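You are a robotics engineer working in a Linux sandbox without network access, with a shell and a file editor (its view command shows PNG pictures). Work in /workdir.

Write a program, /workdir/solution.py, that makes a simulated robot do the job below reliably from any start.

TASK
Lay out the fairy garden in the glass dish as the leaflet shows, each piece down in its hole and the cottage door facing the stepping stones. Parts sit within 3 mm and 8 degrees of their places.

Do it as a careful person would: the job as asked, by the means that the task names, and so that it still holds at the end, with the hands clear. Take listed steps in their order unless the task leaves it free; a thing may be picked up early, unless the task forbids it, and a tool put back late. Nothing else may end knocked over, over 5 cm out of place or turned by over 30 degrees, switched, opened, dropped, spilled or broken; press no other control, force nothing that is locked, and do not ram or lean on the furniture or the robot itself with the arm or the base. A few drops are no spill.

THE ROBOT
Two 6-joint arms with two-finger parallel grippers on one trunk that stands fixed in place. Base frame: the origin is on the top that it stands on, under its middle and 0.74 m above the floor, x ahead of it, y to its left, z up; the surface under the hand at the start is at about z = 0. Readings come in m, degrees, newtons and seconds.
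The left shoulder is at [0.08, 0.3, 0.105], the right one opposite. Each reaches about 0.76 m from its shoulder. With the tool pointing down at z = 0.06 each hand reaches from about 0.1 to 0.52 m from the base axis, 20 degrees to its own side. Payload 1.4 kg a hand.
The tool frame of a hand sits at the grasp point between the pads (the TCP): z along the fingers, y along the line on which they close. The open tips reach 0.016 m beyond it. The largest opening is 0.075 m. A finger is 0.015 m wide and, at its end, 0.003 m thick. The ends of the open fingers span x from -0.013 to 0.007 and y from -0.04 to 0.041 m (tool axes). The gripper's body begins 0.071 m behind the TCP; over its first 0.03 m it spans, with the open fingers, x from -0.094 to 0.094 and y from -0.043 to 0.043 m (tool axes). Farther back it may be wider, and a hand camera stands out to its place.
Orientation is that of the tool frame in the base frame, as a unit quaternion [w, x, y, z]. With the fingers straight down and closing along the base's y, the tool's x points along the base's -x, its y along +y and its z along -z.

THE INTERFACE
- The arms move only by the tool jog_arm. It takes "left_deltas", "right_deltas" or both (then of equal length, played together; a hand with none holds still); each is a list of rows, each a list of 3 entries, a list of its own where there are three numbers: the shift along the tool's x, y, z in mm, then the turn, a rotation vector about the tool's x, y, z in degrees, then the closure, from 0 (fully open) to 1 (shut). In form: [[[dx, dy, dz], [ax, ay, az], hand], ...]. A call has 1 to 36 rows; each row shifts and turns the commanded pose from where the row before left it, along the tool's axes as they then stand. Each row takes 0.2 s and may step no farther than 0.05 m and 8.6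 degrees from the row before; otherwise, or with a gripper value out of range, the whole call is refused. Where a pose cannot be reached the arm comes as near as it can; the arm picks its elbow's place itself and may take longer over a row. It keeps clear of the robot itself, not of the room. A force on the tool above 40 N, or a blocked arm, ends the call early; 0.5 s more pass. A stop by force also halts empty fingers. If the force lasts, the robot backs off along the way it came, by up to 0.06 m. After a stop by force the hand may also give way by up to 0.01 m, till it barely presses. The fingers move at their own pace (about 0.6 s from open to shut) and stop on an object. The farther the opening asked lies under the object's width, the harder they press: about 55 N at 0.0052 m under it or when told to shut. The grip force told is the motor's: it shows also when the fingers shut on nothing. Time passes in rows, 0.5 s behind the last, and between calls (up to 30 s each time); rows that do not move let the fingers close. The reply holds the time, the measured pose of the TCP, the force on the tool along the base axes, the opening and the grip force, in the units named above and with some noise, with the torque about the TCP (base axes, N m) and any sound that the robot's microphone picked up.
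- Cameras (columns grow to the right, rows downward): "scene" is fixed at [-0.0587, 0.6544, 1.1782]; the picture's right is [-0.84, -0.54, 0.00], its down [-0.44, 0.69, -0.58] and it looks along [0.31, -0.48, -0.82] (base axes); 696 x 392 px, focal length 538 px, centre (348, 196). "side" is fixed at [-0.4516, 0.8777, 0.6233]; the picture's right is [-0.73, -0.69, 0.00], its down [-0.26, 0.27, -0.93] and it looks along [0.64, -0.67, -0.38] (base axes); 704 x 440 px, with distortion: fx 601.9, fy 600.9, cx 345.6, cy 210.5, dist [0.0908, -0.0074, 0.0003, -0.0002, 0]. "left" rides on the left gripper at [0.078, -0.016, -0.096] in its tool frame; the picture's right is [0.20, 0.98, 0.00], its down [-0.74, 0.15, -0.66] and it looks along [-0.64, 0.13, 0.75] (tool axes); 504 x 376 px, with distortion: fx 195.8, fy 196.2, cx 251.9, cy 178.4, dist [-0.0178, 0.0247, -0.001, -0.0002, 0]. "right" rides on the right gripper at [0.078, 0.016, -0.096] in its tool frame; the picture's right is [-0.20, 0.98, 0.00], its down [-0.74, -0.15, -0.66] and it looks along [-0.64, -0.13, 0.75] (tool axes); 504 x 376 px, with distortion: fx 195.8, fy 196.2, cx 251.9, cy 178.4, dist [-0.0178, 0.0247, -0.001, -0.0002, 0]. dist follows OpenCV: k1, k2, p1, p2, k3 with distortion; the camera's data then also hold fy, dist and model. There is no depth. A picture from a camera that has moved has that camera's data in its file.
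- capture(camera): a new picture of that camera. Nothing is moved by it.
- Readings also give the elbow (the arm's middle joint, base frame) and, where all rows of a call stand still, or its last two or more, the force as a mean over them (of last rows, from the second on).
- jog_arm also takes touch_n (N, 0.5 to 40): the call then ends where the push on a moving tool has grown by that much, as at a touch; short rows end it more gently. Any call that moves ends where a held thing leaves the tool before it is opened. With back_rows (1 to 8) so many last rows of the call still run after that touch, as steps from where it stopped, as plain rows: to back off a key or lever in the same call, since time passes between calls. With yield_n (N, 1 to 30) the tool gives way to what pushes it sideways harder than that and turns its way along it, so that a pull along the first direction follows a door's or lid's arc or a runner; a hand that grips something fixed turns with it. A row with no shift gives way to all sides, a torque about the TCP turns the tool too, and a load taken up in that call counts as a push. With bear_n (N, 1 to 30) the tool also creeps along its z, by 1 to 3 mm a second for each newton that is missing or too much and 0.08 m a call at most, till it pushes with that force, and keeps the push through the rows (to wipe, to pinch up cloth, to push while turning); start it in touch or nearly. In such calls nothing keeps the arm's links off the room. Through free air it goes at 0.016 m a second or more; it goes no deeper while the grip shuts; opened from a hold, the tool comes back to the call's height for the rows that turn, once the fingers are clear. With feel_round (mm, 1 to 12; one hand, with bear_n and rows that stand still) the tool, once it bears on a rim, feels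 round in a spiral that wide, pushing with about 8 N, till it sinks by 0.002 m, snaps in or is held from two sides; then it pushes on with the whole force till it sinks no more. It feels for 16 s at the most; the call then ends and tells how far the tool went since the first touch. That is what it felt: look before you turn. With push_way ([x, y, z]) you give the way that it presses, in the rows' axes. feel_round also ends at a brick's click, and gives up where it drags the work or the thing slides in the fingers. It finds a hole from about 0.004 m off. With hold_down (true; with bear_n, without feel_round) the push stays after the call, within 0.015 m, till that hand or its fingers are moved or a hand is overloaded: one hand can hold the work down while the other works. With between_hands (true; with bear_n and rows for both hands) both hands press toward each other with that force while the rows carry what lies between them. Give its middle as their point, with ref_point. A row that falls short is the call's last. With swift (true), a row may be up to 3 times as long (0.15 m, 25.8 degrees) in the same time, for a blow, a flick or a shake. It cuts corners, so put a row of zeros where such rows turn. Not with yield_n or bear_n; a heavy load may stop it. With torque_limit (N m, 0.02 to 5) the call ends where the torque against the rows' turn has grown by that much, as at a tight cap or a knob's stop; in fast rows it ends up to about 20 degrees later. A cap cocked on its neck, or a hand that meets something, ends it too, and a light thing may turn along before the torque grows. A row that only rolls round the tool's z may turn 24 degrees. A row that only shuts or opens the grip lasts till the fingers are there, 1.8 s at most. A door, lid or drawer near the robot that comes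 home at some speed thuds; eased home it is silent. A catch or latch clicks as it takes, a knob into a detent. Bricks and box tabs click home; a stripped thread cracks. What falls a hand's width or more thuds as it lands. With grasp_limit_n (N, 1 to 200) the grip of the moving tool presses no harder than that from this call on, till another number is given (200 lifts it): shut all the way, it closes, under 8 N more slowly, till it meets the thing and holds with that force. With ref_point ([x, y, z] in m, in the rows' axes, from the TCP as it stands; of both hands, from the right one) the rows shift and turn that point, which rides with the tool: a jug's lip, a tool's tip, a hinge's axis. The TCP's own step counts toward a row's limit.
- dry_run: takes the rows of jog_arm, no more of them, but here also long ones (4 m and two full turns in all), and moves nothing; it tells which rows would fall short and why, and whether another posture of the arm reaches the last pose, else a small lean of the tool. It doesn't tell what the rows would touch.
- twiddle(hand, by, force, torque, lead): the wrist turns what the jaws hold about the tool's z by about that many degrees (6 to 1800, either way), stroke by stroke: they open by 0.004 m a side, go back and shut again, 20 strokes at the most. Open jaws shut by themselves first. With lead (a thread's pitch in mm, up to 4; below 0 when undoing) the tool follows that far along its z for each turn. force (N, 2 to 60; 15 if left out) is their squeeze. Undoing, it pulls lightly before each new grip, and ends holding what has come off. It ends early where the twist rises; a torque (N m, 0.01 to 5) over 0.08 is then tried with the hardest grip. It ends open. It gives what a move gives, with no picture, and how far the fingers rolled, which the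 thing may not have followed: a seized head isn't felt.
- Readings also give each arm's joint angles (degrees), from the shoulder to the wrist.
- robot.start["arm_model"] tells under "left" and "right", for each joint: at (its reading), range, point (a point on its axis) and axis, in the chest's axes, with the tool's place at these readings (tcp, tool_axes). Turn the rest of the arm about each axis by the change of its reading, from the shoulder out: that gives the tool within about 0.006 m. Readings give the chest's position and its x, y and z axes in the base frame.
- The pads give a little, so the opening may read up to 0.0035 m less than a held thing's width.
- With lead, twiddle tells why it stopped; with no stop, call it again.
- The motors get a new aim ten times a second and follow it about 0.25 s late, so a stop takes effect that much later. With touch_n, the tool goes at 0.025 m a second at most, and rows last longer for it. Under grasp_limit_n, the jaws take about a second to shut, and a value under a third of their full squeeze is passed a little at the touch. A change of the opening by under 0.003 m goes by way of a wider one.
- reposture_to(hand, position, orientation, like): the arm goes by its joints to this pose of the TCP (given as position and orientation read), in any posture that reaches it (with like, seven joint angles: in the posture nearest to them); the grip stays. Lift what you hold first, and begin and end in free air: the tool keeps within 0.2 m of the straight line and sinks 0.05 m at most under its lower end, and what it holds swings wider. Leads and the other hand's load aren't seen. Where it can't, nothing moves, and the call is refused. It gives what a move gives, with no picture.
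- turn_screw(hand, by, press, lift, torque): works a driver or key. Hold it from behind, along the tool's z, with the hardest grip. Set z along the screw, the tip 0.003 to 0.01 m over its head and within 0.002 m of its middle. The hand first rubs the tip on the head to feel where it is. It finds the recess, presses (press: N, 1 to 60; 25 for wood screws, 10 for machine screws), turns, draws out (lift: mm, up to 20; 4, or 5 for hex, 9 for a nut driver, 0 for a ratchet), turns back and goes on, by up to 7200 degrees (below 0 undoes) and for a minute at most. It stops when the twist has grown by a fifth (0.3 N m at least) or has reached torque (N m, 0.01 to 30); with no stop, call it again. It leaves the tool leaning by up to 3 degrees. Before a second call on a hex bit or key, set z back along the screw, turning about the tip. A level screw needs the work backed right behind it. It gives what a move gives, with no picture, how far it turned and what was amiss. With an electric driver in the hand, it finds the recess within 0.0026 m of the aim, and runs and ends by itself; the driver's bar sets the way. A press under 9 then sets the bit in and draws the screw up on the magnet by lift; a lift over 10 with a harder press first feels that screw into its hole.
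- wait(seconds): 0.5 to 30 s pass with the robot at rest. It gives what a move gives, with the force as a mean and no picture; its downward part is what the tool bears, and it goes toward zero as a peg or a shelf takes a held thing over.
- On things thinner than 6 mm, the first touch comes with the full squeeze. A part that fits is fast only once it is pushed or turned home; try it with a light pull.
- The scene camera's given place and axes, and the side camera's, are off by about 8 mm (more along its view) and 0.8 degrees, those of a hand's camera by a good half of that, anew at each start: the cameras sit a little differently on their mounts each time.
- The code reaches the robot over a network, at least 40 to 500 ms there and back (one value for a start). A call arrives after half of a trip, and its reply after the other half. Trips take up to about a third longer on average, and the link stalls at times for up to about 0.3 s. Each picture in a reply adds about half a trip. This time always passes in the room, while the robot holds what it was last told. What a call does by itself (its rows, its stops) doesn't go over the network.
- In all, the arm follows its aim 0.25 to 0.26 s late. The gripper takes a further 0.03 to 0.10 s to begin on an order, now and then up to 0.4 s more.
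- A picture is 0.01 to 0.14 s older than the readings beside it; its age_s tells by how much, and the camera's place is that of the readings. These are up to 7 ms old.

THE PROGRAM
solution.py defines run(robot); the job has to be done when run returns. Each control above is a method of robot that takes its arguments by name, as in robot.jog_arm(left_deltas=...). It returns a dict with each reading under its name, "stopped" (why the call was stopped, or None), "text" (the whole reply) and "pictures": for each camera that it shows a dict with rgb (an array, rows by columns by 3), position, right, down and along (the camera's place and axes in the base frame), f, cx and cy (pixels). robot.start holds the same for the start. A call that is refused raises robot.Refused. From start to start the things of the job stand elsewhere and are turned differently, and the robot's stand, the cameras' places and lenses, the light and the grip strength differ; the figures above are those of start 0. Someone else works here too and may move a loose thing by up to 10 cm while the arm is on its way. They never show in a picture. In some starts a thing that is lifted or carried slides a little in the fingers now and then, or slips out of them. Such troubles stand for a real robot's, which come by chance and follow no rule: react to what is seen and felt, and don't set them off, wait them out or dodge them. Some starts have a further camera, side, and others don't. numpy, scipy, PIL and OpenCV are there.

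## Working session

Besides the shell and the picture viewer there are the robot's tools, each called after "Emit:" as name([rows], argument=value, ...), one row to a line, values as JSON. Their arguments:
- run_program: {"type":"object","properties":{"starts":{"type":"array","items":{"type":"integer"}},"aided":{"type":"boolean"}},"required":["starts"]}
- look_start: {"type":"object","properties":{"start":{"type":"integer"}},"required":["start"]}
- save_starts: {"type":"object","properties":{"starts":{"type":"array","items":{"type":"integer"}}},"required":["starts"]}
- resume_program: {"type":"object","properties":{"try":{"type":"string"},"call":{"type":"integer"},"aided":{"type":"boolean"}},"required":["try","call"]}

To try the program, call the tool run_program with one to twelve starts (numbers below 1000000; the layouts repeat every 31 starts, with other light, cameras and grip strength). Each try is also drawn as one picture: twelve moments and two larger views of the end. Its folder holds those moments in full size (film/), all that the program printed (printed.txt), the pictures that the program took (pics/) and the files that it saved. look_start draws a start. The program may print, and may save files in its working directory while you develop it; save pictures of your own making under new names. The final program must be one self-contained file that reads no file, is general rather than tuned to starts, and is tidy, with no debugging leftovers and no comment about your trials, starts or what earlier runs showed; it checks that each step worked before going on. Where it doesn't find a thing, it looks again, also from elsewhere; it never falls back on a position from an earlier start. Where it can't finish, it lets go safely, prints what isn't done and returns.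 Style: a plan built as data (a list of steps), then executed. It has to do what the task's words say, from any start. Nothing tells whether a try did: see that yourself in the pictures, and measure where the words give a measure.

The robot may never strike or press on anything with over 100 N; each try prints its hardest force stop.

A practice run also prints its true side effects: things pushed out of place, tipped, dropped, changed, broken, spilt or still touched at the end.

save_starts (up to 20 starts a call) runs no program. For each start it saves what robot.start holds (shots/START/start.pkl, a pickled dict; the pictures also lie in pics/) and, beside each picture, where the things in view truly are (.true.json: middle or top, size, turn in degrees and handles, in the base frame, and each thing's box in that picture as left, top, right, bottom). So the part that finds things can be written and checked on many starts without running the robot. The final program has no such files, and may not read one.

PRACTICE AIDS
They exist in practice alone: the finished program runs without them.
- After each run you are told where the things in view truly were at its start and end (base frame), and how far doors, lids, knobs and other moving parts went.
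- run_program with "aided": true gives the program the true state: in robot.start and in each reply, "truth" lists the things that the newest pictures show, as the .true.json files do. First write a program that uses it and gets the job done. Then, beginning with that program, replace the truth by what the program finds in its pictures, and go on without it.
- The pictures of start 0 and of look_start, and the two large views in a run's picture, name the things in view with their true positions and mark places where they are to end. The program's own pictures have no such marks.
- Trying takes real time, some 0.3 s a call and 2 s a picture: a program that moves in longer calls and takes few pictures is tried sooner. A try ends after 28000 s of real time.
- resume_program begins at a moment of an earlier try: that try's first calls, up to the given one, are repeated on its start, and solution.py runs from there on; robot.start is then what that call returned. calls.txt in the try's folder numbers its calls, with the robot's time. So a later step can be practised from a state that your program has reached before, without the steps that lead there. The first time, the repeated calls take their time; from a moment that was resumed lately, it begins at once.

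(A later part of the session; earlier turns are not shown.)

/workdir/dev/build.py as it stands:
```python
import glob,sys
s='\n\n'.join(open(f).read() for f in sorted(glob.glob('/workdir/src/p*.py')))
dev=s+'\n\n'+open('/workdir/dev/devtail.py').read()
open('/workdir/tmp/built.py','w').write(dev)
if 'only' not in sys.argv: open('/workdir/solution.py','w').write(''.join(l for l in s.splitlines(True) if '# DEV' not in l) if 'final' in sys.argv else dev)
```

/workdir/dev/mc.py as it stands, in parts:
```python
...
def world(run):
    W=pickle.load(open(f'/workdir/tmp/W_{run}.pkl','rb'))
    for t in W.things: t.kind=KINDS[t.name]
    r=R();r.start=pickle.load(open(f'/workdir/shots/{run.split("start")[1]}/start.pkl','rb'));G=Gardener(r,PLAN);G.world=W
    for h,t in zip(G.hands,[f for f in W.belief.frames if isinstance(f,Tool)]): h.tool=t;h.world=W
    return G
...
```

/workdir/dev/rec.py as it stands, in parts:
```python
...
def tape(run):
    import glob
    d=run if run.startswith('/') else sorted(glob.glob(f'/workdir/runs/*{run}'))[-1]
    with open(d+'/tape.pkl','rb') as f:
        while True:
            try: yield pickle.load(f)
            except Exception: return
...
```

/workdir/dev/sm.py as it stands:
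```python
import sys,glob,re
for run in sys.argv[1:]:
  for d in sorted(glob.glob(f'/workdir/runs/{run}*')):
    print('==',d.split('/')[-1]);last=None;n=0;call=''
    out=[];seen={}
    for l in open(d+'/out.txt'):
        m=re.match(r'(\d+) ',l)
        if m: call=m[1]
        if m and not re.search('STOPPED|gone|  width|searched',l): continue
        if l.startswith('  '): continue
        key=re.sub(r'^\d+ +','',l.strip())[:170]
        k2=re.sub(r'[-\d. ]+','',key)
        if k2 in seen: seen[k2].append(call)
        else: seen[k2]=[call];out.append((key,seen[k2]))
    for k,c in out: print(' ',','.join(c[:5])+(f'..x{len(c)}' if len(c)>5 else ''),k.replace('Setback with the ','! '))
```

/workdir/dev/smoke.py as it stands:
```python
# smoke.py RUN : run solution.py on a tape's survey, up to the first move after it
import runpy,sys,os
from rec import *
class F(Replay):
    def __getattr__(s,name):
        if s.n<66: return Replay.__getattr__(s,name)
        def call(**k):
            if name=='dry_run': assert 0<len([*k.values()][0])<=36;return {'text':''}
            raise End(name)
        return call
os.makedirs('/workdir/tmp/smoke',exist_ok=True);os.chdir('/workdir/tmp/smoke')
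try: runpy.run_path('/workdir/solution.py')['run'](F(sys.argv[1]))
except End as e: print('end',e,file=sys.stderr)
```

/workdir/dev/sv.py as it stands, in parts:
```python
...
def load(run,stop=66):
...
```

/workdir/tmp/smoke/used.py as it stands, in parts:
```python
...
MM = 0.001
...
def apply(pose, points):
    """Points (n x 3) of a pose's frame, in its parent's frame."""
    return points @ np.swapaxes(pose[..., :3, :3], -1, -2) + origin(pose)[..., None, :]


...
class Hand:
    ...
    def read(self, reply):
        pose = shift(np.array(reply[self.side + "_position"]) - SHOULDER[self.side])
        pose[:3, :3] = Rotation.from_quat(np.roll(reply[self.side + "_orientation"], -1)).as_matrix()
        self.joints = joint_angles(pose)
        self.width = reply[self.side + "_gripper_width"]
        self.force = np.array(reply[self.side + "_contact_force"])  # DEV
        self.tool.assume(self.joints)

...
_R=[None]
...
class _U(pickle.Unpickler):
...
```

Emit:
run_program(starts=[193,218,233,235,237,238,240,241,242,244,246,247], aided=true)

```text
start 193: the program ran to its end; ended at 992 s after 568 calls; force stops 0; side effects: none; picture: runs/045_start193/film.png
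truly, at the start (base frame, m): planting dish middle [0.256, -0.056, 0.028], turned 153.0 degrees; stepping stone middle [0.258, 0.124, 0.008], turned 174.0 degrees; stepping stone middle [0.434, 0.124, 0.008], turned 10.0 degrees; toy pond middle [0.275, 0.187, 0.008], turned 5.0 degrees; moss plug middle [0.215, 0.28, 0.018], turned -8.0 degrees; toy cottage middle [0.182, -0.338, 0.021], turned -146.0 degrees; button fern middle [0.535, 0.259, 0.041], turned 171.0 degrees; button fern middle [0.371, 0.135, 0.041], turned -142.0 degrees; red toadstool middle [0.458, -0.203, 0.023], turned 71.0 degrees; red toadstool middle [0.486, -0.296, 0.023], turned -86.0 degrees; yellow toadstool middle [0.287, -0.509, 0.023], turned 85.0 degrees; picket fence middle [0.378, -0.374, 0.03], turned 5.0 degrees; picket fence middle [0.381, -0.409, 0.03], turned 5.0 degrees; cottage roof middle [0.53, -0.373, 0.021], turned 100.0 degrees; chimney pot middle [0.2, -0.229, 0.01], turned 64.0 degrees; ornament holder middle [0.373, -0.324, 0.01], turned -85.0 degrees
truly, at the end (base frame, m): planting dish middle [0.256, -0.056, 0.028], turned 153.0 degrees; stepping stone middle [0.253, -0.054, 0.052], turned 117.0 degrees; stepping stone middle [0.277, -0.022, 0.052], turned -52.0 degrees; toy pond middle [0.198, 0.001, 0.052], turned -98.0 degrees; moss plug middle [0.353, -0.075, 0.058], turned -85.0 degrees; toy cottage middle [0.234, -0.1, 0.063], turned 153.0 degrees; button fern middle [0.147, -0.06, 0.075], turned 88.0 degrees; button fern middle [0.317, -0.144, 0.075], turned 176.0 degrees; red toadstool middle [0.314, -0.044, 0.059], turned 94.0 degrees; red toadstool middle [0.292, -0.09, 0.059], turned -26.0 degrees; yellow toadstool middle [0.206, -0.05, 0.059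], turned 180.0 degrees; picket fence middle [0.237, 0.038, 0.059], turned -27.0 degrees; picket fence middle [0.345, -0.016, 0.059], turned 153.0 degrees; cottage roof middle [0.234, -0.099, 0.097], turned 153.0 degrees; chimney pot middle [0.233, -0.099, 0.116], turned 123.0 degrees; glass tube middle [0.395, -0.547, 0.066], turned -90.0 degrees

start 218: the program ran to its end; ended at 854 s after 572 calls; force stops 0; side effects: none; picture: runs/045_start218/film.png
truly, at the start (base frame, m): planting dish middle [0.131, 0.536, 0.028], turned 171.0 degrees; stepping stone middle [0.299, 0.845, 0.008], turned 161.0 degrees; stepping stone middle [0.244, 0.795, 0.008], turned 65.0 degrees; toy pond middle [0.341, 0.72, 0.008], turned 174.0 degrees; moss plug middle [0.365, 0.879, 0.018], turned 84.0 degrees; toy cottage middle [0.275, 0.382, 0.021], turned 149.0 degrees; button fern middle [0.333, 0.644, 0.041], turned 117.0 degrees; button fern middle [0.198, 0.702, 0.041], turned -78.0 degrees; red toadstool middle [0.124, 0.193, 0.023], turned -50.0 degrees; red toadstool middle [0.373, 0.134, 0.023], turned -71.0 degrees; yellow toadstool middle [0.219, 0.15, 0.021], turned 5.0 degrees; picket fence middle [0.245, 0.089, 0.03], turned -17.0 degrees; picket fence middle [0.235, 0.056, 0.03], turned -17.0 degrees; cottage roof middle [0.34, 0.298, 0.021], turned -173.0 degrees; chimney pot middle [0.161, -0.027, 0.01], turned 26.0 degrees; glass tube middle [0.345, -0.223, 0.066], turned -90.0 degrees
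truly, at the end (base frame, m): planting dish middle [0.131, 0.536, 0.028], turned 171.0 degrees; stepping stone middle [0.14, 0.574, 0.052], turned 134.0 degrees; stepping stone middle [0.126, 0.537, 0.052], turned -121.0 degrees; toy pond middle [0.057, 0.572, 0.052], turned 142.0 degrees; moss plug middle [0.23, 0.547, 0.058], turned -3.0 degrees; toy cottage middle [0.123, 0.487, 0.063], turned 171.0 degrees; button fern middle [0.217, 0.469, 0.075], turned -144.0 degrees; button fern middle [0.029, 0.499, 0.075], turned 59.0 degrees; red toadstool middle [0.182, 0.564, 0.059], turned 18.0 degrees; red toadstool middle [0.176, 0.514, 0.059], turned -24.0 degrees; yellow toadstool middle [0.081, 0.525, 0.059], turned 143.0 degrees; picket fence middle [0.086, 0.619, 0.059], turned -9.0 degrees; picket fence middle [0.204, 0.6, 0.059], turned 171.0 degrees; cottage roof middle [0.124, 0.487, 0.097], turned -9.0 degrees; chimney pot middle [0.124, 0.487, 0.116], turned -130.0 degrees; stand base middle [0.235, -0.42, 0.012], turned -90.0 degrees

start 233: the program ran to its end; ended at 892 s after 566 calls; force stops 0; side effects: none; picture: runs/045_start233/film.png
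truly, at the start (base frame, m): planting dish middle [0.316, -0.006, 0.028], turned -91.0 degrees; stepping stone middle [0.238, 0.3, 0.008], turned 79.0 degrees; stepping stone middle [0.503, 0.277, 0.008], turned -144.0 degrees; toy pond middle [0.322, 0.187, 0.008], turned 72.0 degrees; moss plug middle [0.318, 0.254, 0.018], turned 83.0 degrees; toy cottage middle [0.142, -0.092, 0.021], turned -83.0 degrees; button fern middle [0.399, 0.297, 0.041], turned 32.0 degrees; button fern middle [0.195, 0.193, 0.041], turned 114.0 degrees; red toadstool middle [0.406, 0.226, 0.023], turned -127.0 degrees; red toadstool middle [0.194, -0.19, 0.023], turned -62.0 degrees; yellow toadstool middle [0.3, -0.344, 0.023], turned -177.0 degrees; picket fence middle [0.421, -0.335, 0.03], turned 3.0 degrees; picket fence middle [0.423, -0.37, 0.03], turned 3.0 degrees; cottage roof middle [0.206, -0.347, 0.021], turned 117.0 degrees; chimney pot middle [0.151, -0.422, 0.01], turned -79.0 degrees; ornament holder middle [0.418, -0.285, 0.01], turned -87.0 degrees
truly, at the end (base frame, m): planting dish middle [0.316, -0.006, 0.028], turned -91.0 degrees; stepping stone middle [0.275, -0.002, 0.052], turned 50.0 degrees; stepping stone middle [0.315, -0.01, 0.052], turned 44.0 degrees; toy pond middle [0.289, -0.084, 0.052], turned -44.0 degrees; moss plug middle [0.29, 0.09, 0.058], turned 162.0 degrees; toy cottage middle [0.366, -0.008, 0.063], turned -91.0 degrees; button fern middle [0.37, 0.088, 0.075], turned 14.0 degrees; button fern middle [0.367, -0.102, 0.075], turned 110.0 degrees; red toadstool middle [0.33, 0.041, 0.059], turned -67.0 degrees; red toadstool middle [0.281, 0.04, 0.059], turned 85.0 degrees; yellow toadstool middle [0.333, -0.054, 0.059], turned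 119.0 degrees; picket fence middle [0.242, 0.056, 0.059], turned 89.0 degrees; picket fence middle [0.241, -0.064, 0.059], turned 89.0 degrees; cottage roof middle [0.367, -0.008, 0.097], turned 89.0 degrees; chimney pot middle [0.367, -0.008, 0.116], turned 177.0 degrees; glass tube middle [0.395, -0.497, 0.066], turned -90.0 degrees

start 235: the program ran to its end; ended at 774 s after 583 calls; force stops 0; side effects: none; picture: runs/045_start235/film.png
truly, at the start (base frame, m): planting dish middle [0.303, -0.084, 0.028], turned -89.0 degrees; stepping stone middle [0.37, 0.184, 0.008], turned 73.0 degrees; stepping stone middle [0.096, -0.062, 0.008], turned -143.0 degrees; toy pond middle [0.176, 0.208, 0.008], turned -122.0 degrees; moss plug middle [0.302, 0.233, 0.018], turned -51.0 degrees; toy cottage middle [0.447, -0.103, 0.021], turned 144.0 degrees; button fern middle [0.353, 0.115, 0.041], turned 160.0 degrees; button fern middle [0.521, 0.157, 0.041], turned -165.0 degrees; red toadstool middle [0.467, -0.423, 0.023], turned 154.0 degrees; red toadstool middle [0.46, -0.179, 0.023], turned -121.0 degrees; yellow toadstool middle [0.442, -0.227, 0.023], turned 64.0 degrees; picket fence middle [0.285, -0.459, 0.03], turned -4.0 degrees; picket fence middle [0.282, -0.494, 0.03], turned -4.0 degrees; cottage roof middle [0.195, -0.322, 0.021], turned 103.0 degrees; chimney pot middle [0.185, -0.506, 0.01], turned -24.0 degrees; ornament holder middle [0.288, -0.409, 0.01], turned -94.0 degrees
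truly, at the end (base frame, m): planting dish middle [0.303, -0.084, 0.028], turned -89.0 degrees; stepping stone middle [0.263, -0.081, 0.052], turned -134.0 degrees; stepping stone middle [0.304, -0.087, 0.052], turned -112.0 degrees; toy pond middle [0.28, -0.163, 0.052], turned -73.0 degrees; moss plug middle [0.275, 0.012, 0.058], turned -112.0 degrees; toy cottage middle [0.353, -0.082, 0.063], turned -89.0 degrees; button fern middle [0.357, -0.178, 0.075], turned -73.0 degrees; button fern middle [0.353, 0.012, 0.075], turned 153.0 degrees; red toadstool middle [0.266, -0.039, 0.059], turned -154.0 degrees; red toadstool middle [0.316, -0.035, 0.059], turned -75.0 degrees; yellow toadstool middle [0.322, -0.131, 0.059], turned 70.0 degrees; picket fence middle [0.227, -0.024, 0.059], turned 92.0 degrees; picket fence middle [0.229, -0.143, 0.059], turned 91.0 degrees; cottage roof middle [0.352, -0.081, 0.097], turned -89.0 degrees; chimney pot middle [0.352, -0.081, 0.116], turned 73.0 degrees; ornament holder middle [0.287, -0.409, 0.01], turned -94.0 degrees

start 237: the program ran to its end; ended at 777 s after 567 calls; force stops 0; side effects: none; picture: runs/045_start237/film.png
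truly, at the start (base frame, m): planting dish middle [0.21, 0.018, 0.028], turned 69.0 degrees; stepping stone middle [0.38, -0.013, 0.008], turned 166.0 degrees; stepping stone middle [0.32, 0.389, 0.008], turned 27.0 degrees; toy pond middle [0.547, 0.347, 0.008], turned 90.0 degrees; moss plug middle [0.274, 0.289, 0.018], turned -25.0 degrees; toy cottage middle [0.238, -0.448, 0.021], turned 121.0 degrees; button fern middle [0.41, 0.128, 0.041], turned -146.0 degrees; button fern middle [0.235, 0.354, 0.041], turned 100.0 degrees; red toadstool middle [0.427, -0.098, 0.023], turned 179.0 degrees; red toadstool middle [0.251, -0.307, 0.023], turned -82.0 degrees; yellow toadstool middle [0.403, 0.045, 0.023], turned 40.0 degrees; picket fence middle [0.394, -0.308, 0.03], turned 3.0 degrees; picket fence middle [0.396, -0.343, 0.03], turned 3.0 degrees; cottage roof middle [0.233, -0.227, 0.021], turned -75.0 degrees; chimney pot middle [0.296, -0.332, 0.01], turned -42.0 degrees; ornament holder middle [0.392, -0.258, 0.01], turned -87.0 degrees
truly, at the end (base frame, m): planting dish middle [0.21, 0.018, 0.028], turned 69.0 degrees; stepping stone middle [0.246, 0.001, 0.052], turned -129.0 degrees; stepping stone middle [0.211, 0.021, 0.052], turned -102.0 degrees; toy pond middle [0.261, 0.082, 0.052], turned -167.0 degrees; moss plug middle [0.2, -0.081, 0.058], turned -149.0 degrees; toy cottage middle [0.163, 0.035, 0.063], turned 69.0 degrees; button fern middle [0.127, -0.053, 0.075], turned -149.0 degrees; button fern middle [0.194, 0.124, 0.075], turned 123.0 degrees; red toadstool middle [0.18, -0.022, 0.059], turned 15.0 degrees; red toadstool middle [0.227, -0.038, 0.059], turned -48.0 degrees; yellow toadstool middle [0.21, 0.069, 0.059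], turned -145.0 degrees; picket fence middle [0.3, 0.045, 0.059], turned 70.0 degrees; picket fence middle [0.258, -0.067, 0.059], turned -111.0 degrees; cottage roof middle [0.163, 0.035, 0.097], turned -111.0 degrees; chimney pot middle [0.163, 0.034, 0.116], turned 85.0 degrees; glass tube middle [0.395, -0.447, 0.066], turned -90.0 degrees

start 238: the program ran to its end; ended at 861 s after 583 calls; force stops 0; side effects: none; picture: runs/045_start238/film.png
truly, at the start (base frame, m): planting dish middle [0.255, 0.1, 0.028], turned -90.0 degrees; stepping stone middle [0.082, 0.071, 0.008], turned 101.0 degrees; stepping stone middle [0.305, 0.281, 0.008], turned -57.0 degrees; toy pond middle [0.311, 0.41, 0.008], turned -140.0 degrees; moss plug middle [0.19, 0.304, 0.018], turned -144.0 degrees; toy cottage middle [0.247, -0.351, 0.021], turned 110.0 degrees; button fern middle [0.381, 0.299, 0.041], turned 72.0 degrees; button fern middle [0.409, 0.411, 0.041], turned 14.0 degrees; red toadstool middle [0.248, -0.237, 0.023], turned 64.0 degrees; red toadstool middle [0.072, -0.083, 0.023], turned 137.0 degrees; yellow toadstool middle [0.499, -0.25, 0.023], turned -23.0 degrees; picket fence middle [0.345, -0.217, 0.03], turned -10.0 degrees; picket fence middle [0.339, -0.251, 0.03], turned -10.0 degrees; cottage roof middle [0.24, -0.109, 0.021], turned -74.0 degrees; chimney pot middle [0.118, -0.002, 0.01], turned 177.0 degrees; glass tube middle [0.345, -0.397, 0.066], turned -90.0 degrees
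truly, at the end (base frame, m): planting dish middle [0.255, 0.1, 0.028], turned -90.0 degrees; stepping stone middle [0.255, 0.096, 0.052], turned -25.0 degrees; stepping stone middle [0.215, 0.103, 0.052], turned -175.0 degrees; toy pond middle [0.229, 0.023, 0.052], turned 20.0 degrees; moss plug middle [0.228, 0.196, 0.058], turned -112.0 degrees; toy cottage middle [0.304, 0.1, 0.063], turned -90.0 degrees; button fern middle [0.307, 0.004, 0.075], turned -18.0 degrees; button fern middle [0.306, 0.195, 0.075], turned -21.0 degrees; red toadstool middle [0.219, 0.145, 0.059], turned 179.0 degrees; red toadstool middle [0.269, 0.147, 0.059], turned -127.0 degrees; yellow toadstool middle [0.273, 0.052, 0.059], turned -48.0 degrees; picket fence middle [0.18, 0.161, 0.059], turned 90.0 degrees; picket fence middle [0.18, 0.042, 0.059], turned 90.0 degrees; cottage roof middle [0.304, 0.1, 0.097], turned 90.0 degrees; chimney pot middle [0.304, 0.1, 0.116], turned -167.0 degrees; glass tube middle [0.345, -0.397, 0.066], turned -90.0 degrees

start 240: the program ran to its end; ended at 873 s after 505 calls; force stops 0; side effects: none; picture: runs/045_start240/film.png
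truly, at the start (base frame, m): planting dish middle [0.289, 0.431, 0.028], turned 10.0 degrees; stepping stone middle [0.358, 0.626, 0.008], turned 85.0 degrees; stepping stone middle [0.173, 0.701, 0.008], turned -51.0 degrees; toy pond middle [0.302, 0.723, 0.008], turned 128.0 degrees; moss plug middle [0.058, 0.617, 0.018], turned -32.0 degrees; toy cottage middle [0.198, -0.024, 0.021], turned 42.0 degrees; button fern middle [0.26, 0.614, 0.041], turned -110.0 degrees; button fern middle [0.55, 0.672, 0.041], turned -58.0 degrees; red toadstool middle [0.395, 0.269, 0.023], turned 60.0 degrees; red toadstool middle [0.148, 0.225, 0.023], turned 113.0 degrees; yellow toadstool middle [0.412, 0.068, 0.023], turned -139.0 degrees; picket fence middle [0.324, 0.075, 0.03], turned 4.0 degrees; picket fence middle [0.327, 0.04, 0.03], turned 4.0 degrees; cottage roof middle [0.187, 0.08, 0.021], turned -166.0 degrees; chimney pot middle [0.4, -0.006, 0.01], turned -173.0 degrees; oak upright middle [0.265, -0.255, 0.064], turned -90.0 degrees
truly, at the end (base frame, m): planting dish middle [0.29, 0.431, 0.028], turned 10.0 degrees; stepping stone middle [0.294, 0.391, 0.052], turned 58.0 degrees; stepping stone middle [0.293, 0.431, 0.052], turned -31.0 degrees; toy pond middle [0.371, 0.42, 0.052], turned -74.0 degrees; moss plug middle [0.2, 0.389, 0.058], turned -129.0 degrees; toy cottage middle [0.281, 0.48, 0.063], turned 10.0 degrees; button fern middle [0.188, 0.465, 0.075], turned -69.0 degrees; button fern middle [0.374, 0.499, 0.075], turned -127.0 degrees; red toadstool middle [0.24, 0.437, 0.059], turned 52.0 degrees; red toadstool middle [0.251, 0.388, 0.059], turned 73.0 degrees; yellow toadstool middle [0.334, 0.457, 0.059], turned 119.0 degrees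; picket fence middle [0.36, 0.367, 0.059], turned -170.0 degrees; picket fence middle [0.242, 0.347, 0.059], turned 10.0 degrees; cottage roof middle [0.28, 0.479, 0.097], turned 10.0 degrees; chimney pot middle [0.28, 0.479, 0.116], turned -109.0 degrees; oak upright middle [0.265, -0.255, 0.064], turned -90.0 degrees

start 241: the program ran to its end; ended at 756 s after 506 calls; force stops 0; side effects: none; picture: runs/045_start241/film.png
truly, at the start (base frame, m): planting dish middle [0.315, 0.477, 0.028], turned -179.0 degrees; stepping stone middle [0.194, 0.805, 0.008], turned -99.0 degrees; stepping stone middle [0.344, 0.797, 0.008], turned -11.0 degrees; toy pond middle [0.091, 0.582, 0.008], turned -114.0 degrees; moss plug middle [0.327, 0.637, 0.018], turned 83.0 degrees; toy cottage middle [0.145, 0.127, 0.021], turned -102.0 degrees; button fern middle [0.213, 0.626, 0.041], turned -56.0 degrees; button fern middle [0.406, 0.658, 0.041], turned 38.0 degrees; red toadstool middle [0.257, 0.169, 0.023], turned -117.0 degrees; red toadstool middle [0.252, 0.012, 0.023], turned -21.0 degrees; yellow toadstool middle [0.136, 0.213, 0.023], turned -36.0 degrees; picket fence middle [0.369, 0.022, 0.03], turned -10.0 degrees; picket fence middle [0.363, -0.012, 0.03], turned -10.0 degrees; cottage roof middle [0.482, 0.104, 0.021], turned 19.0 degrees; chimney pot middle [0.324, 0.28, 0.01], turned -93.0 degrees; oak upright middle [0.265, -0.255, 0.064], turned -90.0 degrees
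truly, at the end (base frame, m): planting dish middle [0.315, 0.477, 0.028], turned -179.0 degrees; stepping stone middle [0.317, 0.517, 0.052], turned 55.0 degrees; stepping stone middle [0.311, 0.477, 0.052], turned -27.0 degrees; toy pond middle [0.236, 0.499, 0.052], turned -153.0 degrees; moss plug middle [0.41, 0.505, 0.058], turned 59.0 degrees; toy cottage middle [0.317, 0.427, 0.063], turned -179.0 degrees; button fern middle [0.221, 0.422, 0.075], turned 4.0 degrees; button fern middle [0.412, 0.427, 0.075], turned 46.0 degrees; red toadstool middle [0.36, 0.514, 0.059], turned 20.0 degrees; red toadstool middle [0.363, 0.464, 0.059], turned 78.0 degrees; yellow toadstool middle [0.268, 0.458, 0.059], turned 133.0 degrees; picket fence middle [0.375, 0.553, 0.059], turned -178.0 degrees; picket fence middle [0.255, 0.551, 0.059], turned 2.0 degrees; cottage roof middle [0.317, 0.427, 0.097], turned -179.0 degrees; chimney pot middle [0.318, 0.427, 0.116], turned -63.0 degrees; oak upright middle [0.265, -0.255, 0.064], turned -90.0 degrees

start 242: the program ran to its end; ended at 771 s after 604 calls; force stops 0; side effects: none; picture: runs/045_start242/film.png
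truly, at the start (base frame, m): planting dish middle [0.338, -0.003, 0.028], turned -96.0 degrees; stepping stone middle [0.165, 0.03, 0.008], turned 75.0 degrees; stepping stone middle [0.34, 0.177, 0.008], turned 101.0 degrees; toy pond middle [0.141, 0.22, 0.008], turned 174.0 degrees; moss plug middle [0.527, 0.3, 0.018], turned 79.0 degrees; toy cottage middle [0.197, -0.261, 0.021], turned -39.0 degrees; button fern middle [0.235, 0.187, 0.041], turned -61.0 degrees; button fern middle [0.345, 0.335, 0.041], turned -8.0 degrees; red toadstool middle [0.268, -0.434, 0.023], turned 70.0 degrees; red toadstool middle [0.287, -0.384, 0.023], turned -123.0 degrees; yellow toadstool middle [0.314, -0.237, 0.023], turned -94.0 degrees; picket fence middle [0.395, -0.337, 0.03], turned -9.0 degrees; picket fence middle [0.39, -0.371, 0.03], turned -9.0 degrees; cottage roof middle [0.521, -0.348, 0.021], turned 34.0 degrees; chimney pot middle [0.138, -0.033, 0.01], turned -119.0 degrees; ornament holder middle [0.403, -0.287, 0.01], turned -99.0 degrees
truly, at the end (base frame, m): planting dish middle [0.338, -0.003, 0.028], turned -96.0 degrees; stepping stone middle [0.337, -0.006, 0.052], turned 178.0 degrees; stepping stone middle [0.298, 0.004, 0.052], turned 7.0 degrees; toy pond middle [0.304, -0.078, 0.052], turned 119.0 degrees; moss plug middle [0.322, 0.095, 0.058], turned 137.0 degrees; toy cottage middle [0.387, -0.008, 0.063], turned -96.0 degrees; button fern middle [0.379, -0.103, 0.075], turned -40.0 degrees; button fern middle [0.399, 0.086, 0.075], turned -34.0 degrees; red toadstool middle [0.357, 0.043, 0.059], turned 28.0 degrees; red toadstool middle [0.307, 0.046, 0.059], turned 40.0 degrees; yellow toadstool middle [0.351, -0.053, 0.059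], turned 169.0 degrees; picket fence middle [0.27, 0.066, 0.059], turned 84.0 degrees; picket fence middle [0.257, -0.053, 0.059], turned 84.0 degrees; cottage roof middle [0.387, -0.009, 0.097], turned 84.0 degrees; chimney pot middle [0.387, -0.009, 0.116], turned -97.0 degrees; glass tube middle [0.395, -0.497, 0.066], turned -90.0 degrees

start 244: the program ran to its end; ended at 946 s after 548 calls; force stops 0; side effects: none; picture: runs/045_start244/film.png
truly, at the start (base frame, m): planting dish middle [0.26, -0.056, 0.028], turned -179.0 degrees; stepping stone middle [0.301, 0.091, 0.008], turned 45.0 degrees; stepping stone middle [0.233, 0.201, 0.008], turned -23.0 degrees; toy pond middle [0.438, 0.04, 0.008], turned -13.0 degrees; moss plug middle [0.276, 0.148, 0.018], turned -95.0 degrees; toy cottage middle [0.14, -0.369, 0.021], turned -57.0 degrees; button fern middle [0.375, 0.249, 0.041], turned -151.0 degrees; button fern middle [0.263, 0.273, 0.041], turned -19.0 degrees; red toadstool middle [0.587, -0.353, 0.023], turned 68.0 degrees; red toadstool middle [0.348, -0.213, 0.023], turned 34.0 degrees; yellow toadstool middle [0.24, -0.243, 0.023], turned 52.0 degrees; picket fence middle [0.431, -0.345, 0.03], turned -1.0 degrees; picket fence middle [0.431, -0.38, 0.03], turned -1.0 degrees; cottage roof middle [0.329, -0.299, 0.021], turned 75.0 degrees; chimney pot middle [0.203, -0.302, 0.01], turned 135.0 degrees; ornament holder middle [0.432, -0.295, 0.01], turned -91.0 degrees
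truly, at the end (base frame, m): planting dish middle [0.26, -0.056, 0.028], turned -179.0 degrees; stepping stone middle [0.256, -0.056, 0.052], turned -124.0 degrees; stepping stone middle [0.262, -0.017, 0.052], turned 2.0 degrees; toy pond middle [0.181, -0.033, 0.052], turned -79.0 degrees; moss plug middle [0.355, -0.028, 0.058], turned -71.0 degrees; toy cottage middle [0.261, -0.106, 0.063], turned -179.0 degrees; button fern middle [0.167, -0.111, 0.075], turned 36.0 degrees; button fern middle [0.357, -0.106, 0.075], turned -10.0 degrees; red toadstool middle [0.308, -0.069, 0.059], turned 166.0 degrees; red toadstool middle [0.305, -0.019, 0.059], turned 146.0 degrees; yellow toadstool middle [0.212, -0.075, 0.059], turned -171.0 degrees; picket fence middle [0.32, 0.02, 0.059], turned -179.0 degrees; picket fence middle [0.201, 0.017, 0.059], turned -179.0 degrees; cottage roof middle [0.26, -0.105, 0.097], turned -178.0 degrees; chimney pot middle [0.259, -0.105, 0.116], turned -141.0 degrees; glass tube middle [0.395, -0.497, 0.066], turned -90.0 degrees

start 246: the program ran to its end; ended at 738 s after 583 calls; force stops 0; side effects: none; picture: runs/045_start246/film.png
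truly, at the start (base frame, m): planting dish middle [0.287, 0.109, 0.028], turned -91.0 degrees; stepping stone middle [0.369, 0.494, 0.008], turned -177.0 degrees; stepping stone middle [0.152, 0.397, 0.008], turned -3.0 degrees; toy pond middle [0.134, 0.459, 0.008], turned -20.0 degrees; moss plug middle [0.403, 0.316, 0.018], turned -1.0 degrees; toy cottage middle [0.355, -0.073, 0.021], turned -105.0 degrees; button fern middle [0.3, 0.374, 0.041], turned 164.0 degrees; button fern middle [0.406, 0.415, 0.041], turned -131.0 degrees; red toadstool middle [0.416, 0.096, 0.023], turned -96.0 degrees; red toadstool middle [0.225, -0.345, 0.023], turned -45.0 degrees; yellow toadstool middle [0.11, -0.005, 0.023], turned -130.0 degrees; picket fence middle [0.387, -0.28, 0.03], turned 8.0 degrees; picket fence middle [0.392, -0.315, 0.03], turned 8.0 degrees; cottage roof middle [0.283, -0.163, 0.021], turned 22.0 degrees; chimney pot middle [0.146, 0.119, 0.01], turned 142.0 degrees; glass tube middle [0.395, -0.397, 0.066], turned -90.0 degrees
truly, at the end (base frame, m): planting dish middle [0.287, 0.109, 0.028], turned -91.0 degrees; stepping stone middle [0.246, 0.112, 0.052], turned 86.0 degrees; stepping stone middle [0.286, 0.104, 0.052], turned -139.0 degrees; toy pond middle [0.26, 0.031, 0.052], turned -151.0 degrees; moss plug middle [0.263, 0.205, 0.058], turned 65.0 degrees; toy cottage middle [0.336, 0.107, 0.063], turned -91.0 degrees; button fern middle [0.336, 0.012, 0.075], turned 97.0 degrees; button fern middle [0.34, 0.202, 0.075], turned -165.0 degrees; red toadstool middle [0.302, 0.156, 0.059], turned 56.0 degrees; red toadstool middle [0.252, 0.155, 0.059], turned 114.0 degrees; yellow toadstool middle [0.304, 0.06, 0.059], turned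 151.0 degrees; picket fence middle [0.213, 0.172, 0.059], turned 89.0 degrees; picket fence middle [0.211, 0.052, 0.059], turned 89.0 degrees; cottage roof middle [0.336, 0.106, 0.097], turned 89.0 degrees; chimney pot middle [0.335, 0.106, 0.116], turned -79.0 degrees; oak upright middle [0.265, -0.485, 0.064], turned -90.0 degrees

start 247: the program ran to its end; ended at 853 s after 648 calls; force stops 0; side effects: none; picture: runs/045_start247/film.png
truly, at the start (base frame, m): planting dish middle [0.34, -0.016, 0.028], turned -85.0 degrees; stepping stone middle [0.43, 0.16, 0.008], turned -147.0 degrees; stepping stone middle [0.173, 0.027, 0.008], turned 121.0 degrees; toy pond middle [0.406, 0.381, 0.008], turned 173.0 degrees; moss plug middle [0.428, 0.278, 0.018], turned 57.0 degrees; toy cottage middle [0.594, -0.376, 0.021], turned -173.0 degrees; button fern middle [0.118, 0.173, 0.041], turned 17.0 degrees; button fern middle [0.16, 0.345, 0.041], turned 45.0 degrees; red toadstool middle [0.22, -0.385, 0.023], turned -127.0 degrees; red toadstool middle [0.354, -0.183, 0.01], turned 131.0 degrees; yellow toadstool middle [0.554, -0.279, 0.023], turned -98.0 degrees; picket fence middle [0.42, -0.325, 0.03], turned 2.0 degrees; picket fence middle [0.421, -0.36, 0.03], turned 2.0 degrees; cottage roof middle [0.185, -0.07, 0.021], turned 138.0 degrees; chimney pot middle [0.229, -0.234, 0.01], turned 140.0 degrees; ornament holder middle [0.419, -0.275, 0.01], turned -88.0 degrees
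truly, at the end (base frame, m): planting dish middle [0.34, -0.016, 0.028], turned -85.0 degrees; stepping stone middle [0.299, -0.016, 0.052], turned 118.0 degrees; stepping stone middle [0.339, -0.019, 0.052], turned 114.0 degrees; toy pond middle [0.321, -0.094, 0.052], turned 14.0 degrees; moss plug middle [0.306, 0.078, 0.058], turned -12.0 degrees; toy cottage middle [0.389, -0.012, 0.063], turned -85.0 degrees; button fern middle [0.398, -0.106, 0.075], turned 28.0 degrees; button fern middle [0.384, 0.084, 0.075], turned 24.0 degrees; red toadstool middle [0.3, 0.027, 0.059], turned 40.0 degrees; red toadstool middle [0.35, 0.033, 0.059], turned -10.0 degrees; yellow toadstool middle [0.361, -0.061, 0.059], turned -70.0 degrees; picket fence middle [0.259, 0.04, 0.059], turned -85.0 degrees; picket fence middle [0.269, -0.079, 0.059], turned 94.0 degrees; cottage roof middle [0.388, -0.011, 0.097], turned 95.0 degrees; chimney pot middle [0.388, -0.011, 0.116], turned -169.0 degrees; glass tube middle [0.395, -0.497, 0.066], turned -90.0 degrees
```

```bash
cd /workdir/dev; python sm.py 045
```

```text
== 045_start193
  211 Setback: the roof is not where it was.
  211 Looking for the roof.
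  227 searched roof True | err [15.4  4.0  3.8] tilt 1/0 foot 0.0
  565 real 1450 cpu 83 MB 375
== 045_start218
  159,159 Setback: the stone can't be set down the way it is held.
  569 real 1302 cpu 85 MB 370
== 045_start233
  160 Setback: the cottage is not where it was.
  160 Looking for the cottage.
  181 searched cottage True | err [-9.4 -1.7  0.0] tilt 0/0 foot 0.0
  563 real 1357 cpu 85 MB 374
== 045_start235
  580 real 1235 cpu 71 MB 374
== 045_start237
  564 real 1248 cpu 77 MB 374
== 045_start238
  580 real 1371 cpu 82 MB 374
== 045_start240
  502 real 1309 cpu 93 MB 367
== 045_start241
  503 real 1225 cpu 84 MB 374
== 045_start242
  601 real 1279 cpu 83 MB 374
== 045_start244
  545 real 1434 cpu 77 MB 374
== 045_start246
  514 Setback: the right hand finds no free way.
  580 real 1197 cpu 78 MB 374
== 045_start247
  199 Setback: the roof is not where it was.
  199 Looking for the roof.
  221 searched roof True | err [-4.6 -0.5 -0.5] tilt 0/0 foot 0.0
  645 real 1374 cpu 103 MB 374
```

View /workdir/runs/045_start247/film.png

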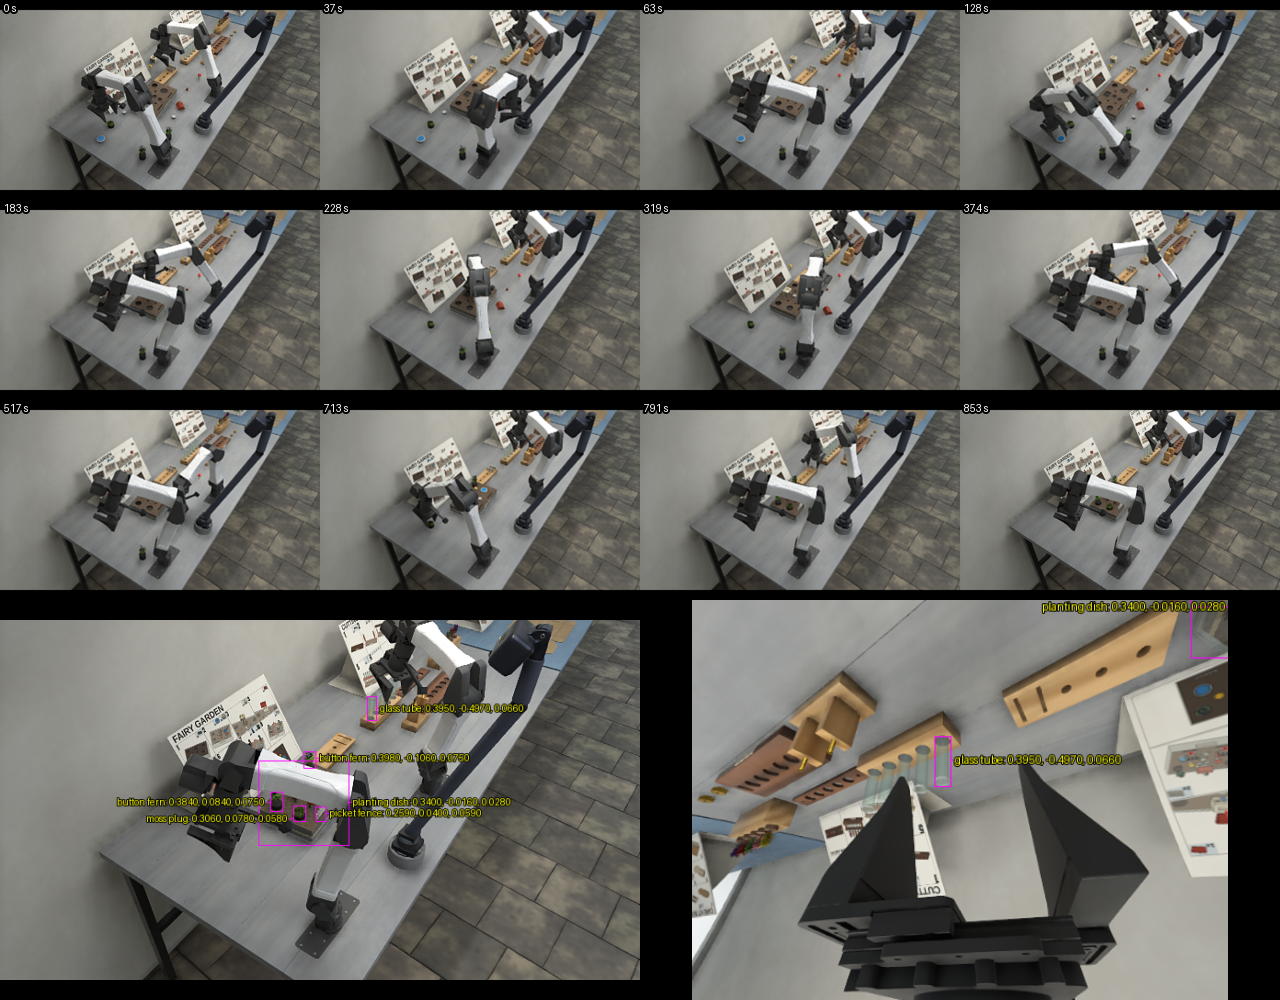

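```bash
cd /workdir; ls tmp | head -80; ls dev; cat dev/at.py
```

```text
D.pkl
H.pkl
M.pkl
V.pkl
V2.pkl
W_027_start13.pkl
W_027_start14.pkl
W_027_start15.pkl
W_027_start16.pkl
W_027_start17.pkl
W_027_start18.pkl
W_027_start21.pkl
W_027_start5.pkl
a.png
at_032_start67_66.pkl
at_033_start29_66.pkl
at_033_start37_66.pkl
at_033_start53_472.pkl
at_033_start54_66.pkl
at_033_start57_503.pkl
at_033_start59_230.pkl
at_033_start61_264.pkl
at_033_start61_267.pkl
at_033_start61_282.pkl
at_033_start67_66.pkl
at_036_start106_66.pkl
at_036_start106_788.pkl
at_036_start106_792.pkl
at_036_start107_66.pkl
at_036_start110_66.pkl
at_036_start111_66.pkl
at_036_start112_66.pkl
at_036_start115_66.pkl
at_036_start119_66.pkl
at_036_start121_66.pkl
at_036_start123_66.pkl
at_036_start129_66.pkl
at_036_start94_190.pkl
at_036_start94_350.pkl
at_036_start94_396.pkl
at_036_start94_66.pkl
at_036_start94_700.pkl
at_036_start94_85.pkl
at_036_start99_66.pkl
at_039_start146_296.pkl
at_039_start152_500.pkl
at_039_start152_502.pkl
b.png
built.py
c.png
cands.pkl
ck_011_start3_121.pkl
ck_011_start3_218.pkl
ck_011_start3_727.pkl
door.npy
dr_027_start5.pkl
dr_029_start13.pkl
dr_029_start28.pkl
dr_029_start5.pkl
ds_016_start0.pkl
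ds_016_start2.pkl
ds_016_start3.pkl
ds_016_start4.pkl
ds_016_start5.pkl
ds_016_start7.pkl
ds_018_start19.pkl
ds_018_start2.pkl
ds_018_start22.pkl
ds_018_start26.pkl
ds_018_start3.pkl
ds_018_start30.pkl
ds_018_start4.pkl
ds_018_start5.pkl
ds_020_start1.pkl
ds_020_start10.pkl
ds_020_start26.pkl
ds_020_start5.pkl
ds_020_start6.pkl
ds_020_start8.pkl
ds_020_start9.pkl
__pycache__
_e.py
_t.py
at.py
ba.py
ba2.py
ba3.py
base.py
build.py
cal.py
cal2.py
ck.py
core.py
cov.py
cov2.py
cov3.py
cu.py
devtail.py
dims.py
door.py
dr.py
dr2.py
ds.py
dump.py
e1.py
e2.py
e3.py
e4.py
e5.py
ed.py
edge.py
feas.py
fing.py
fl.py
fr.py
fr2.py
g10.py
g5.py
g6.py
g7.py
g8.py
g9.py
geo.py
heldev.py
heldset.py
hist.py
jj.py
k0.py
kb.py
kc.py
kc2.py
kc3.py
kin.py
km
km.py
kr.py
ks.py
kz.py
lay.py
ld.py
lg
ln.py
mc.py
mc2.py
mcr
mont.py
mv.py
nm.py
o1.py
o2.py
o3.py
of.py
one.py
ov.py
pb.py
pb10.py
pb11.py
pb2.py
pb3.py
pb4.py
pb5.py
pb6.py
pb7.py
pb8.py
pb9.py
pf.py
pf2.py
pf3.py
pf4.py
pr.py
pr2.py
pr3.py
prb.py
q1.py
q2.py
q3.py
q4.py
q5.py
q6.py
rec.py
rp.py
sc.py
sm.py
smoke.py
sv.py
sv2.py
swing.py
t1.py
t2.py
t3.py
top.py
truth.py
vis.py
w1.py
wt.py
wy.py
wy2.py
wy3.py
wy4.py
# state of a run at a call, in the classes of the present code
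from core import *
import core,types,io,contextlib,os
from rec import *
def at(run,stop):
    f=f'/workdir/tmp/at_{run}_{stop}.pkl'
    if not os.path.exists(f):
        m=sys.modules['used']=types.ModuleType('used');exec(compile(open(f'/workdir/runs/{run}/used.py').read(),'used','exec'),m.__dict__)
        R=Replay(run,stop);m._R[0]=R;got=[];init=m.Gardener.__init__
        m.Gardener.__init__=lambda s,*a:(got.append(s),init(s,*a))[1]
        try:
            with contextlib.redirect_stdout(io.StringIO()): m._run(R)
        except End: pass
        G=got[0];G.robot=None;G.route=G.route if hasattr(G.route,"grasp") else None
        for h in G.hands: h.robot=None
        pickle.dump(G,open(f,'wb'))
    sys.modules['used']=core;G=pickle.load(open(f,'rb'));W0=World([s.piece for s in PLAN])
    for t,t0 in zip(G.world.things,W0.things): t.kind=KINDS[t.name];t.__dict__={**t0.__dict__,**t.__dict__}
    G.world.__dict__={**W0.__dict__,**G.world.__dict__}
    for h in G.hands: h.robot=types.SimpleNamespace(dry_run=lambda **k:{'text':''})
    G.tight=False
    return G
def named(G,n): return [p for p in G.world.things if n in p.name]
def show(r): return f"{r.hand.side} cost {r.cost:.1f} w{r.width/MM:.0f} {r.goal.name or (origin(goal_pose(r.goal))*1000).round()} {(r.hand.tool.joints_for(r.grasp.pose)/DEG).round()} line {r.grasp.approach}" if r.hand else 'none'
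if __name__=='__main__':
    G=at(sys.argv[1],int(sys.argv[2]))
    for t in G.world.things: print(t.name,t.known,t.home,(t.centre*1000).round(),round(t.tilt/DEG))
```

```bash
cd /workdir/dev; cat > _t.py <<'E'
from at import *
import glob
tiles=[]
for d in sorted(glob.glob('/workdir/runs/045_*')):
    run=d.split('/')[-1]
    m=sys.modules['used']=types.ModuleType('used');exec(compile(open(d+'/used.py').read(),'used','exec'),m.__dict__)
    m._R[0]=object()
    snaps=sorted(glob.glob(d+'/snap/*'),key=lambda f:int(f.split('/')[-1][:-4]))
    G=m._U(open(snaps[0],'rb')).load()
    L=min([l for l in G.world.leaflets if l.known],key=lambda l:np.linalg.norm(l.centre-G.world.dish.centre))
    u,v=np.meshgrid(np.linspace(220,-220,420),np.linspace(1.03,-0.03,300))
    P=apply(L.pose,np.stack([134*v,u,264*v],-1).reshape(-1,3)*MM)
    best=(0,None)
    for i,(n,k,r) in enumerate(tape(run)):
        if i>66: break
        for cn,p in (r.get('pictures') or {}).items():
            if cn not in('left','right'): continue
            Q=(P-p['position'])@np.array([p['right'],p['down'],p['along']]).T
            if Q[:,2].min()<0.03: continue
            px=(Q[:,:2]/Q[:,2:]*p['f']+(p['cx'],p['cy'])).astype(np.float32)
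            ok=((px>0)&(px<(504,376))).all(1)&~((px[:,1]>170)&(abs(px[:,0]-252)<170))
            s=ok.mean()**3/Q[:,2].mean()
            if s>best[0]: best=(s,cv2.remap(np.array(p['rgb']),px.reshape(300,420,2),None,cv2.INTER_CUBIC))
    tiles.append(best[1] if best[1] is not None else np.zeros((300,420,3),np.uint8))
cv2.imwrite('/workdir/tmp/leaflets45.png',np.vstack([np.hstack(tiles[i:i+4]) for i in (0,4,8)])[...,::-1])
E
python _t.py
```

```text
(no output)
```

View /workdir/tmp/leaflets45.png

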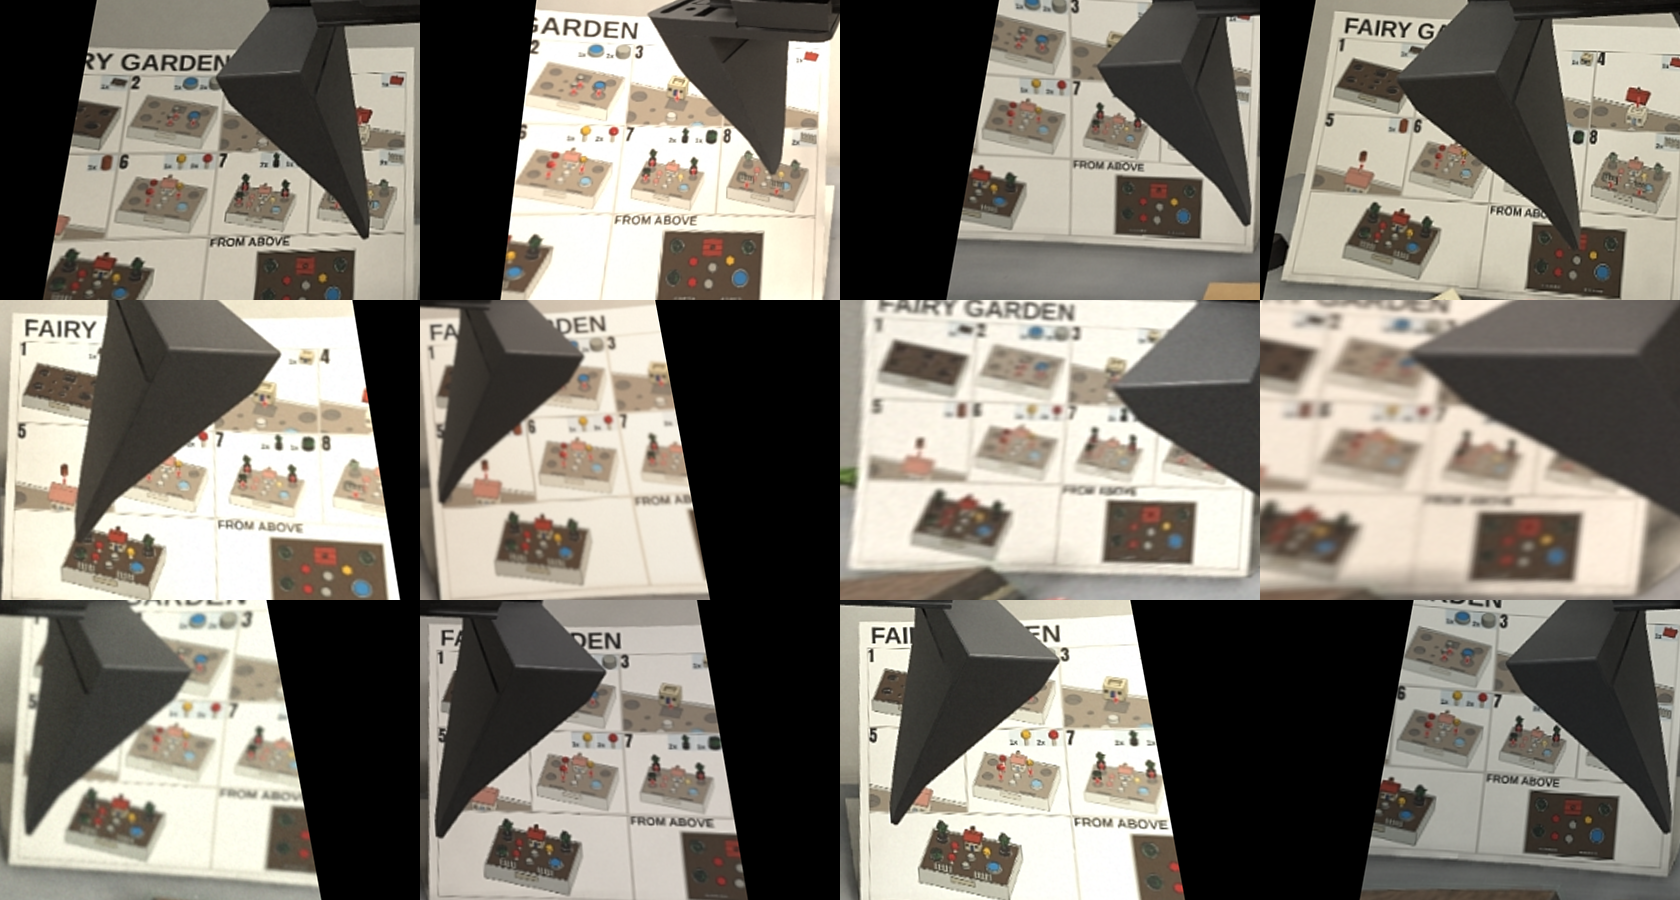

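```bash
cd /workdir; ls runs/045_start247; cat runs/045_start247/printed.txt | head; python dev/build.py final; wc solution.py; grep -nE "DEV|log\(|truth|open\(|pickle|versus|start [0-9]|import " solution.py; python -m pyflakes solution.py 2>&1 | head; awk 'length>135' solution.py | wc -l; cd dev; timeout 500 python smoke.py 045_start247 2>&1 | tail -3
```

```text
calls.txt
film
film.png
out.txt
pics
printed.txt
snap
solution.py
tape.pkl
used.py
  2260  14076 116281 solution.py
7:import itertools
8:from collections import namedtuple
9:from functools import cached_property, lru_cache
11:import cv2
12:import numpy as np
13:from scipy.linalg import block_diag
14:from scipy.spatial import ConvexHull
15:from scipy.spatial.transform import Rotation
python3.13: No module named pyflakes
2
end jog_arm
```

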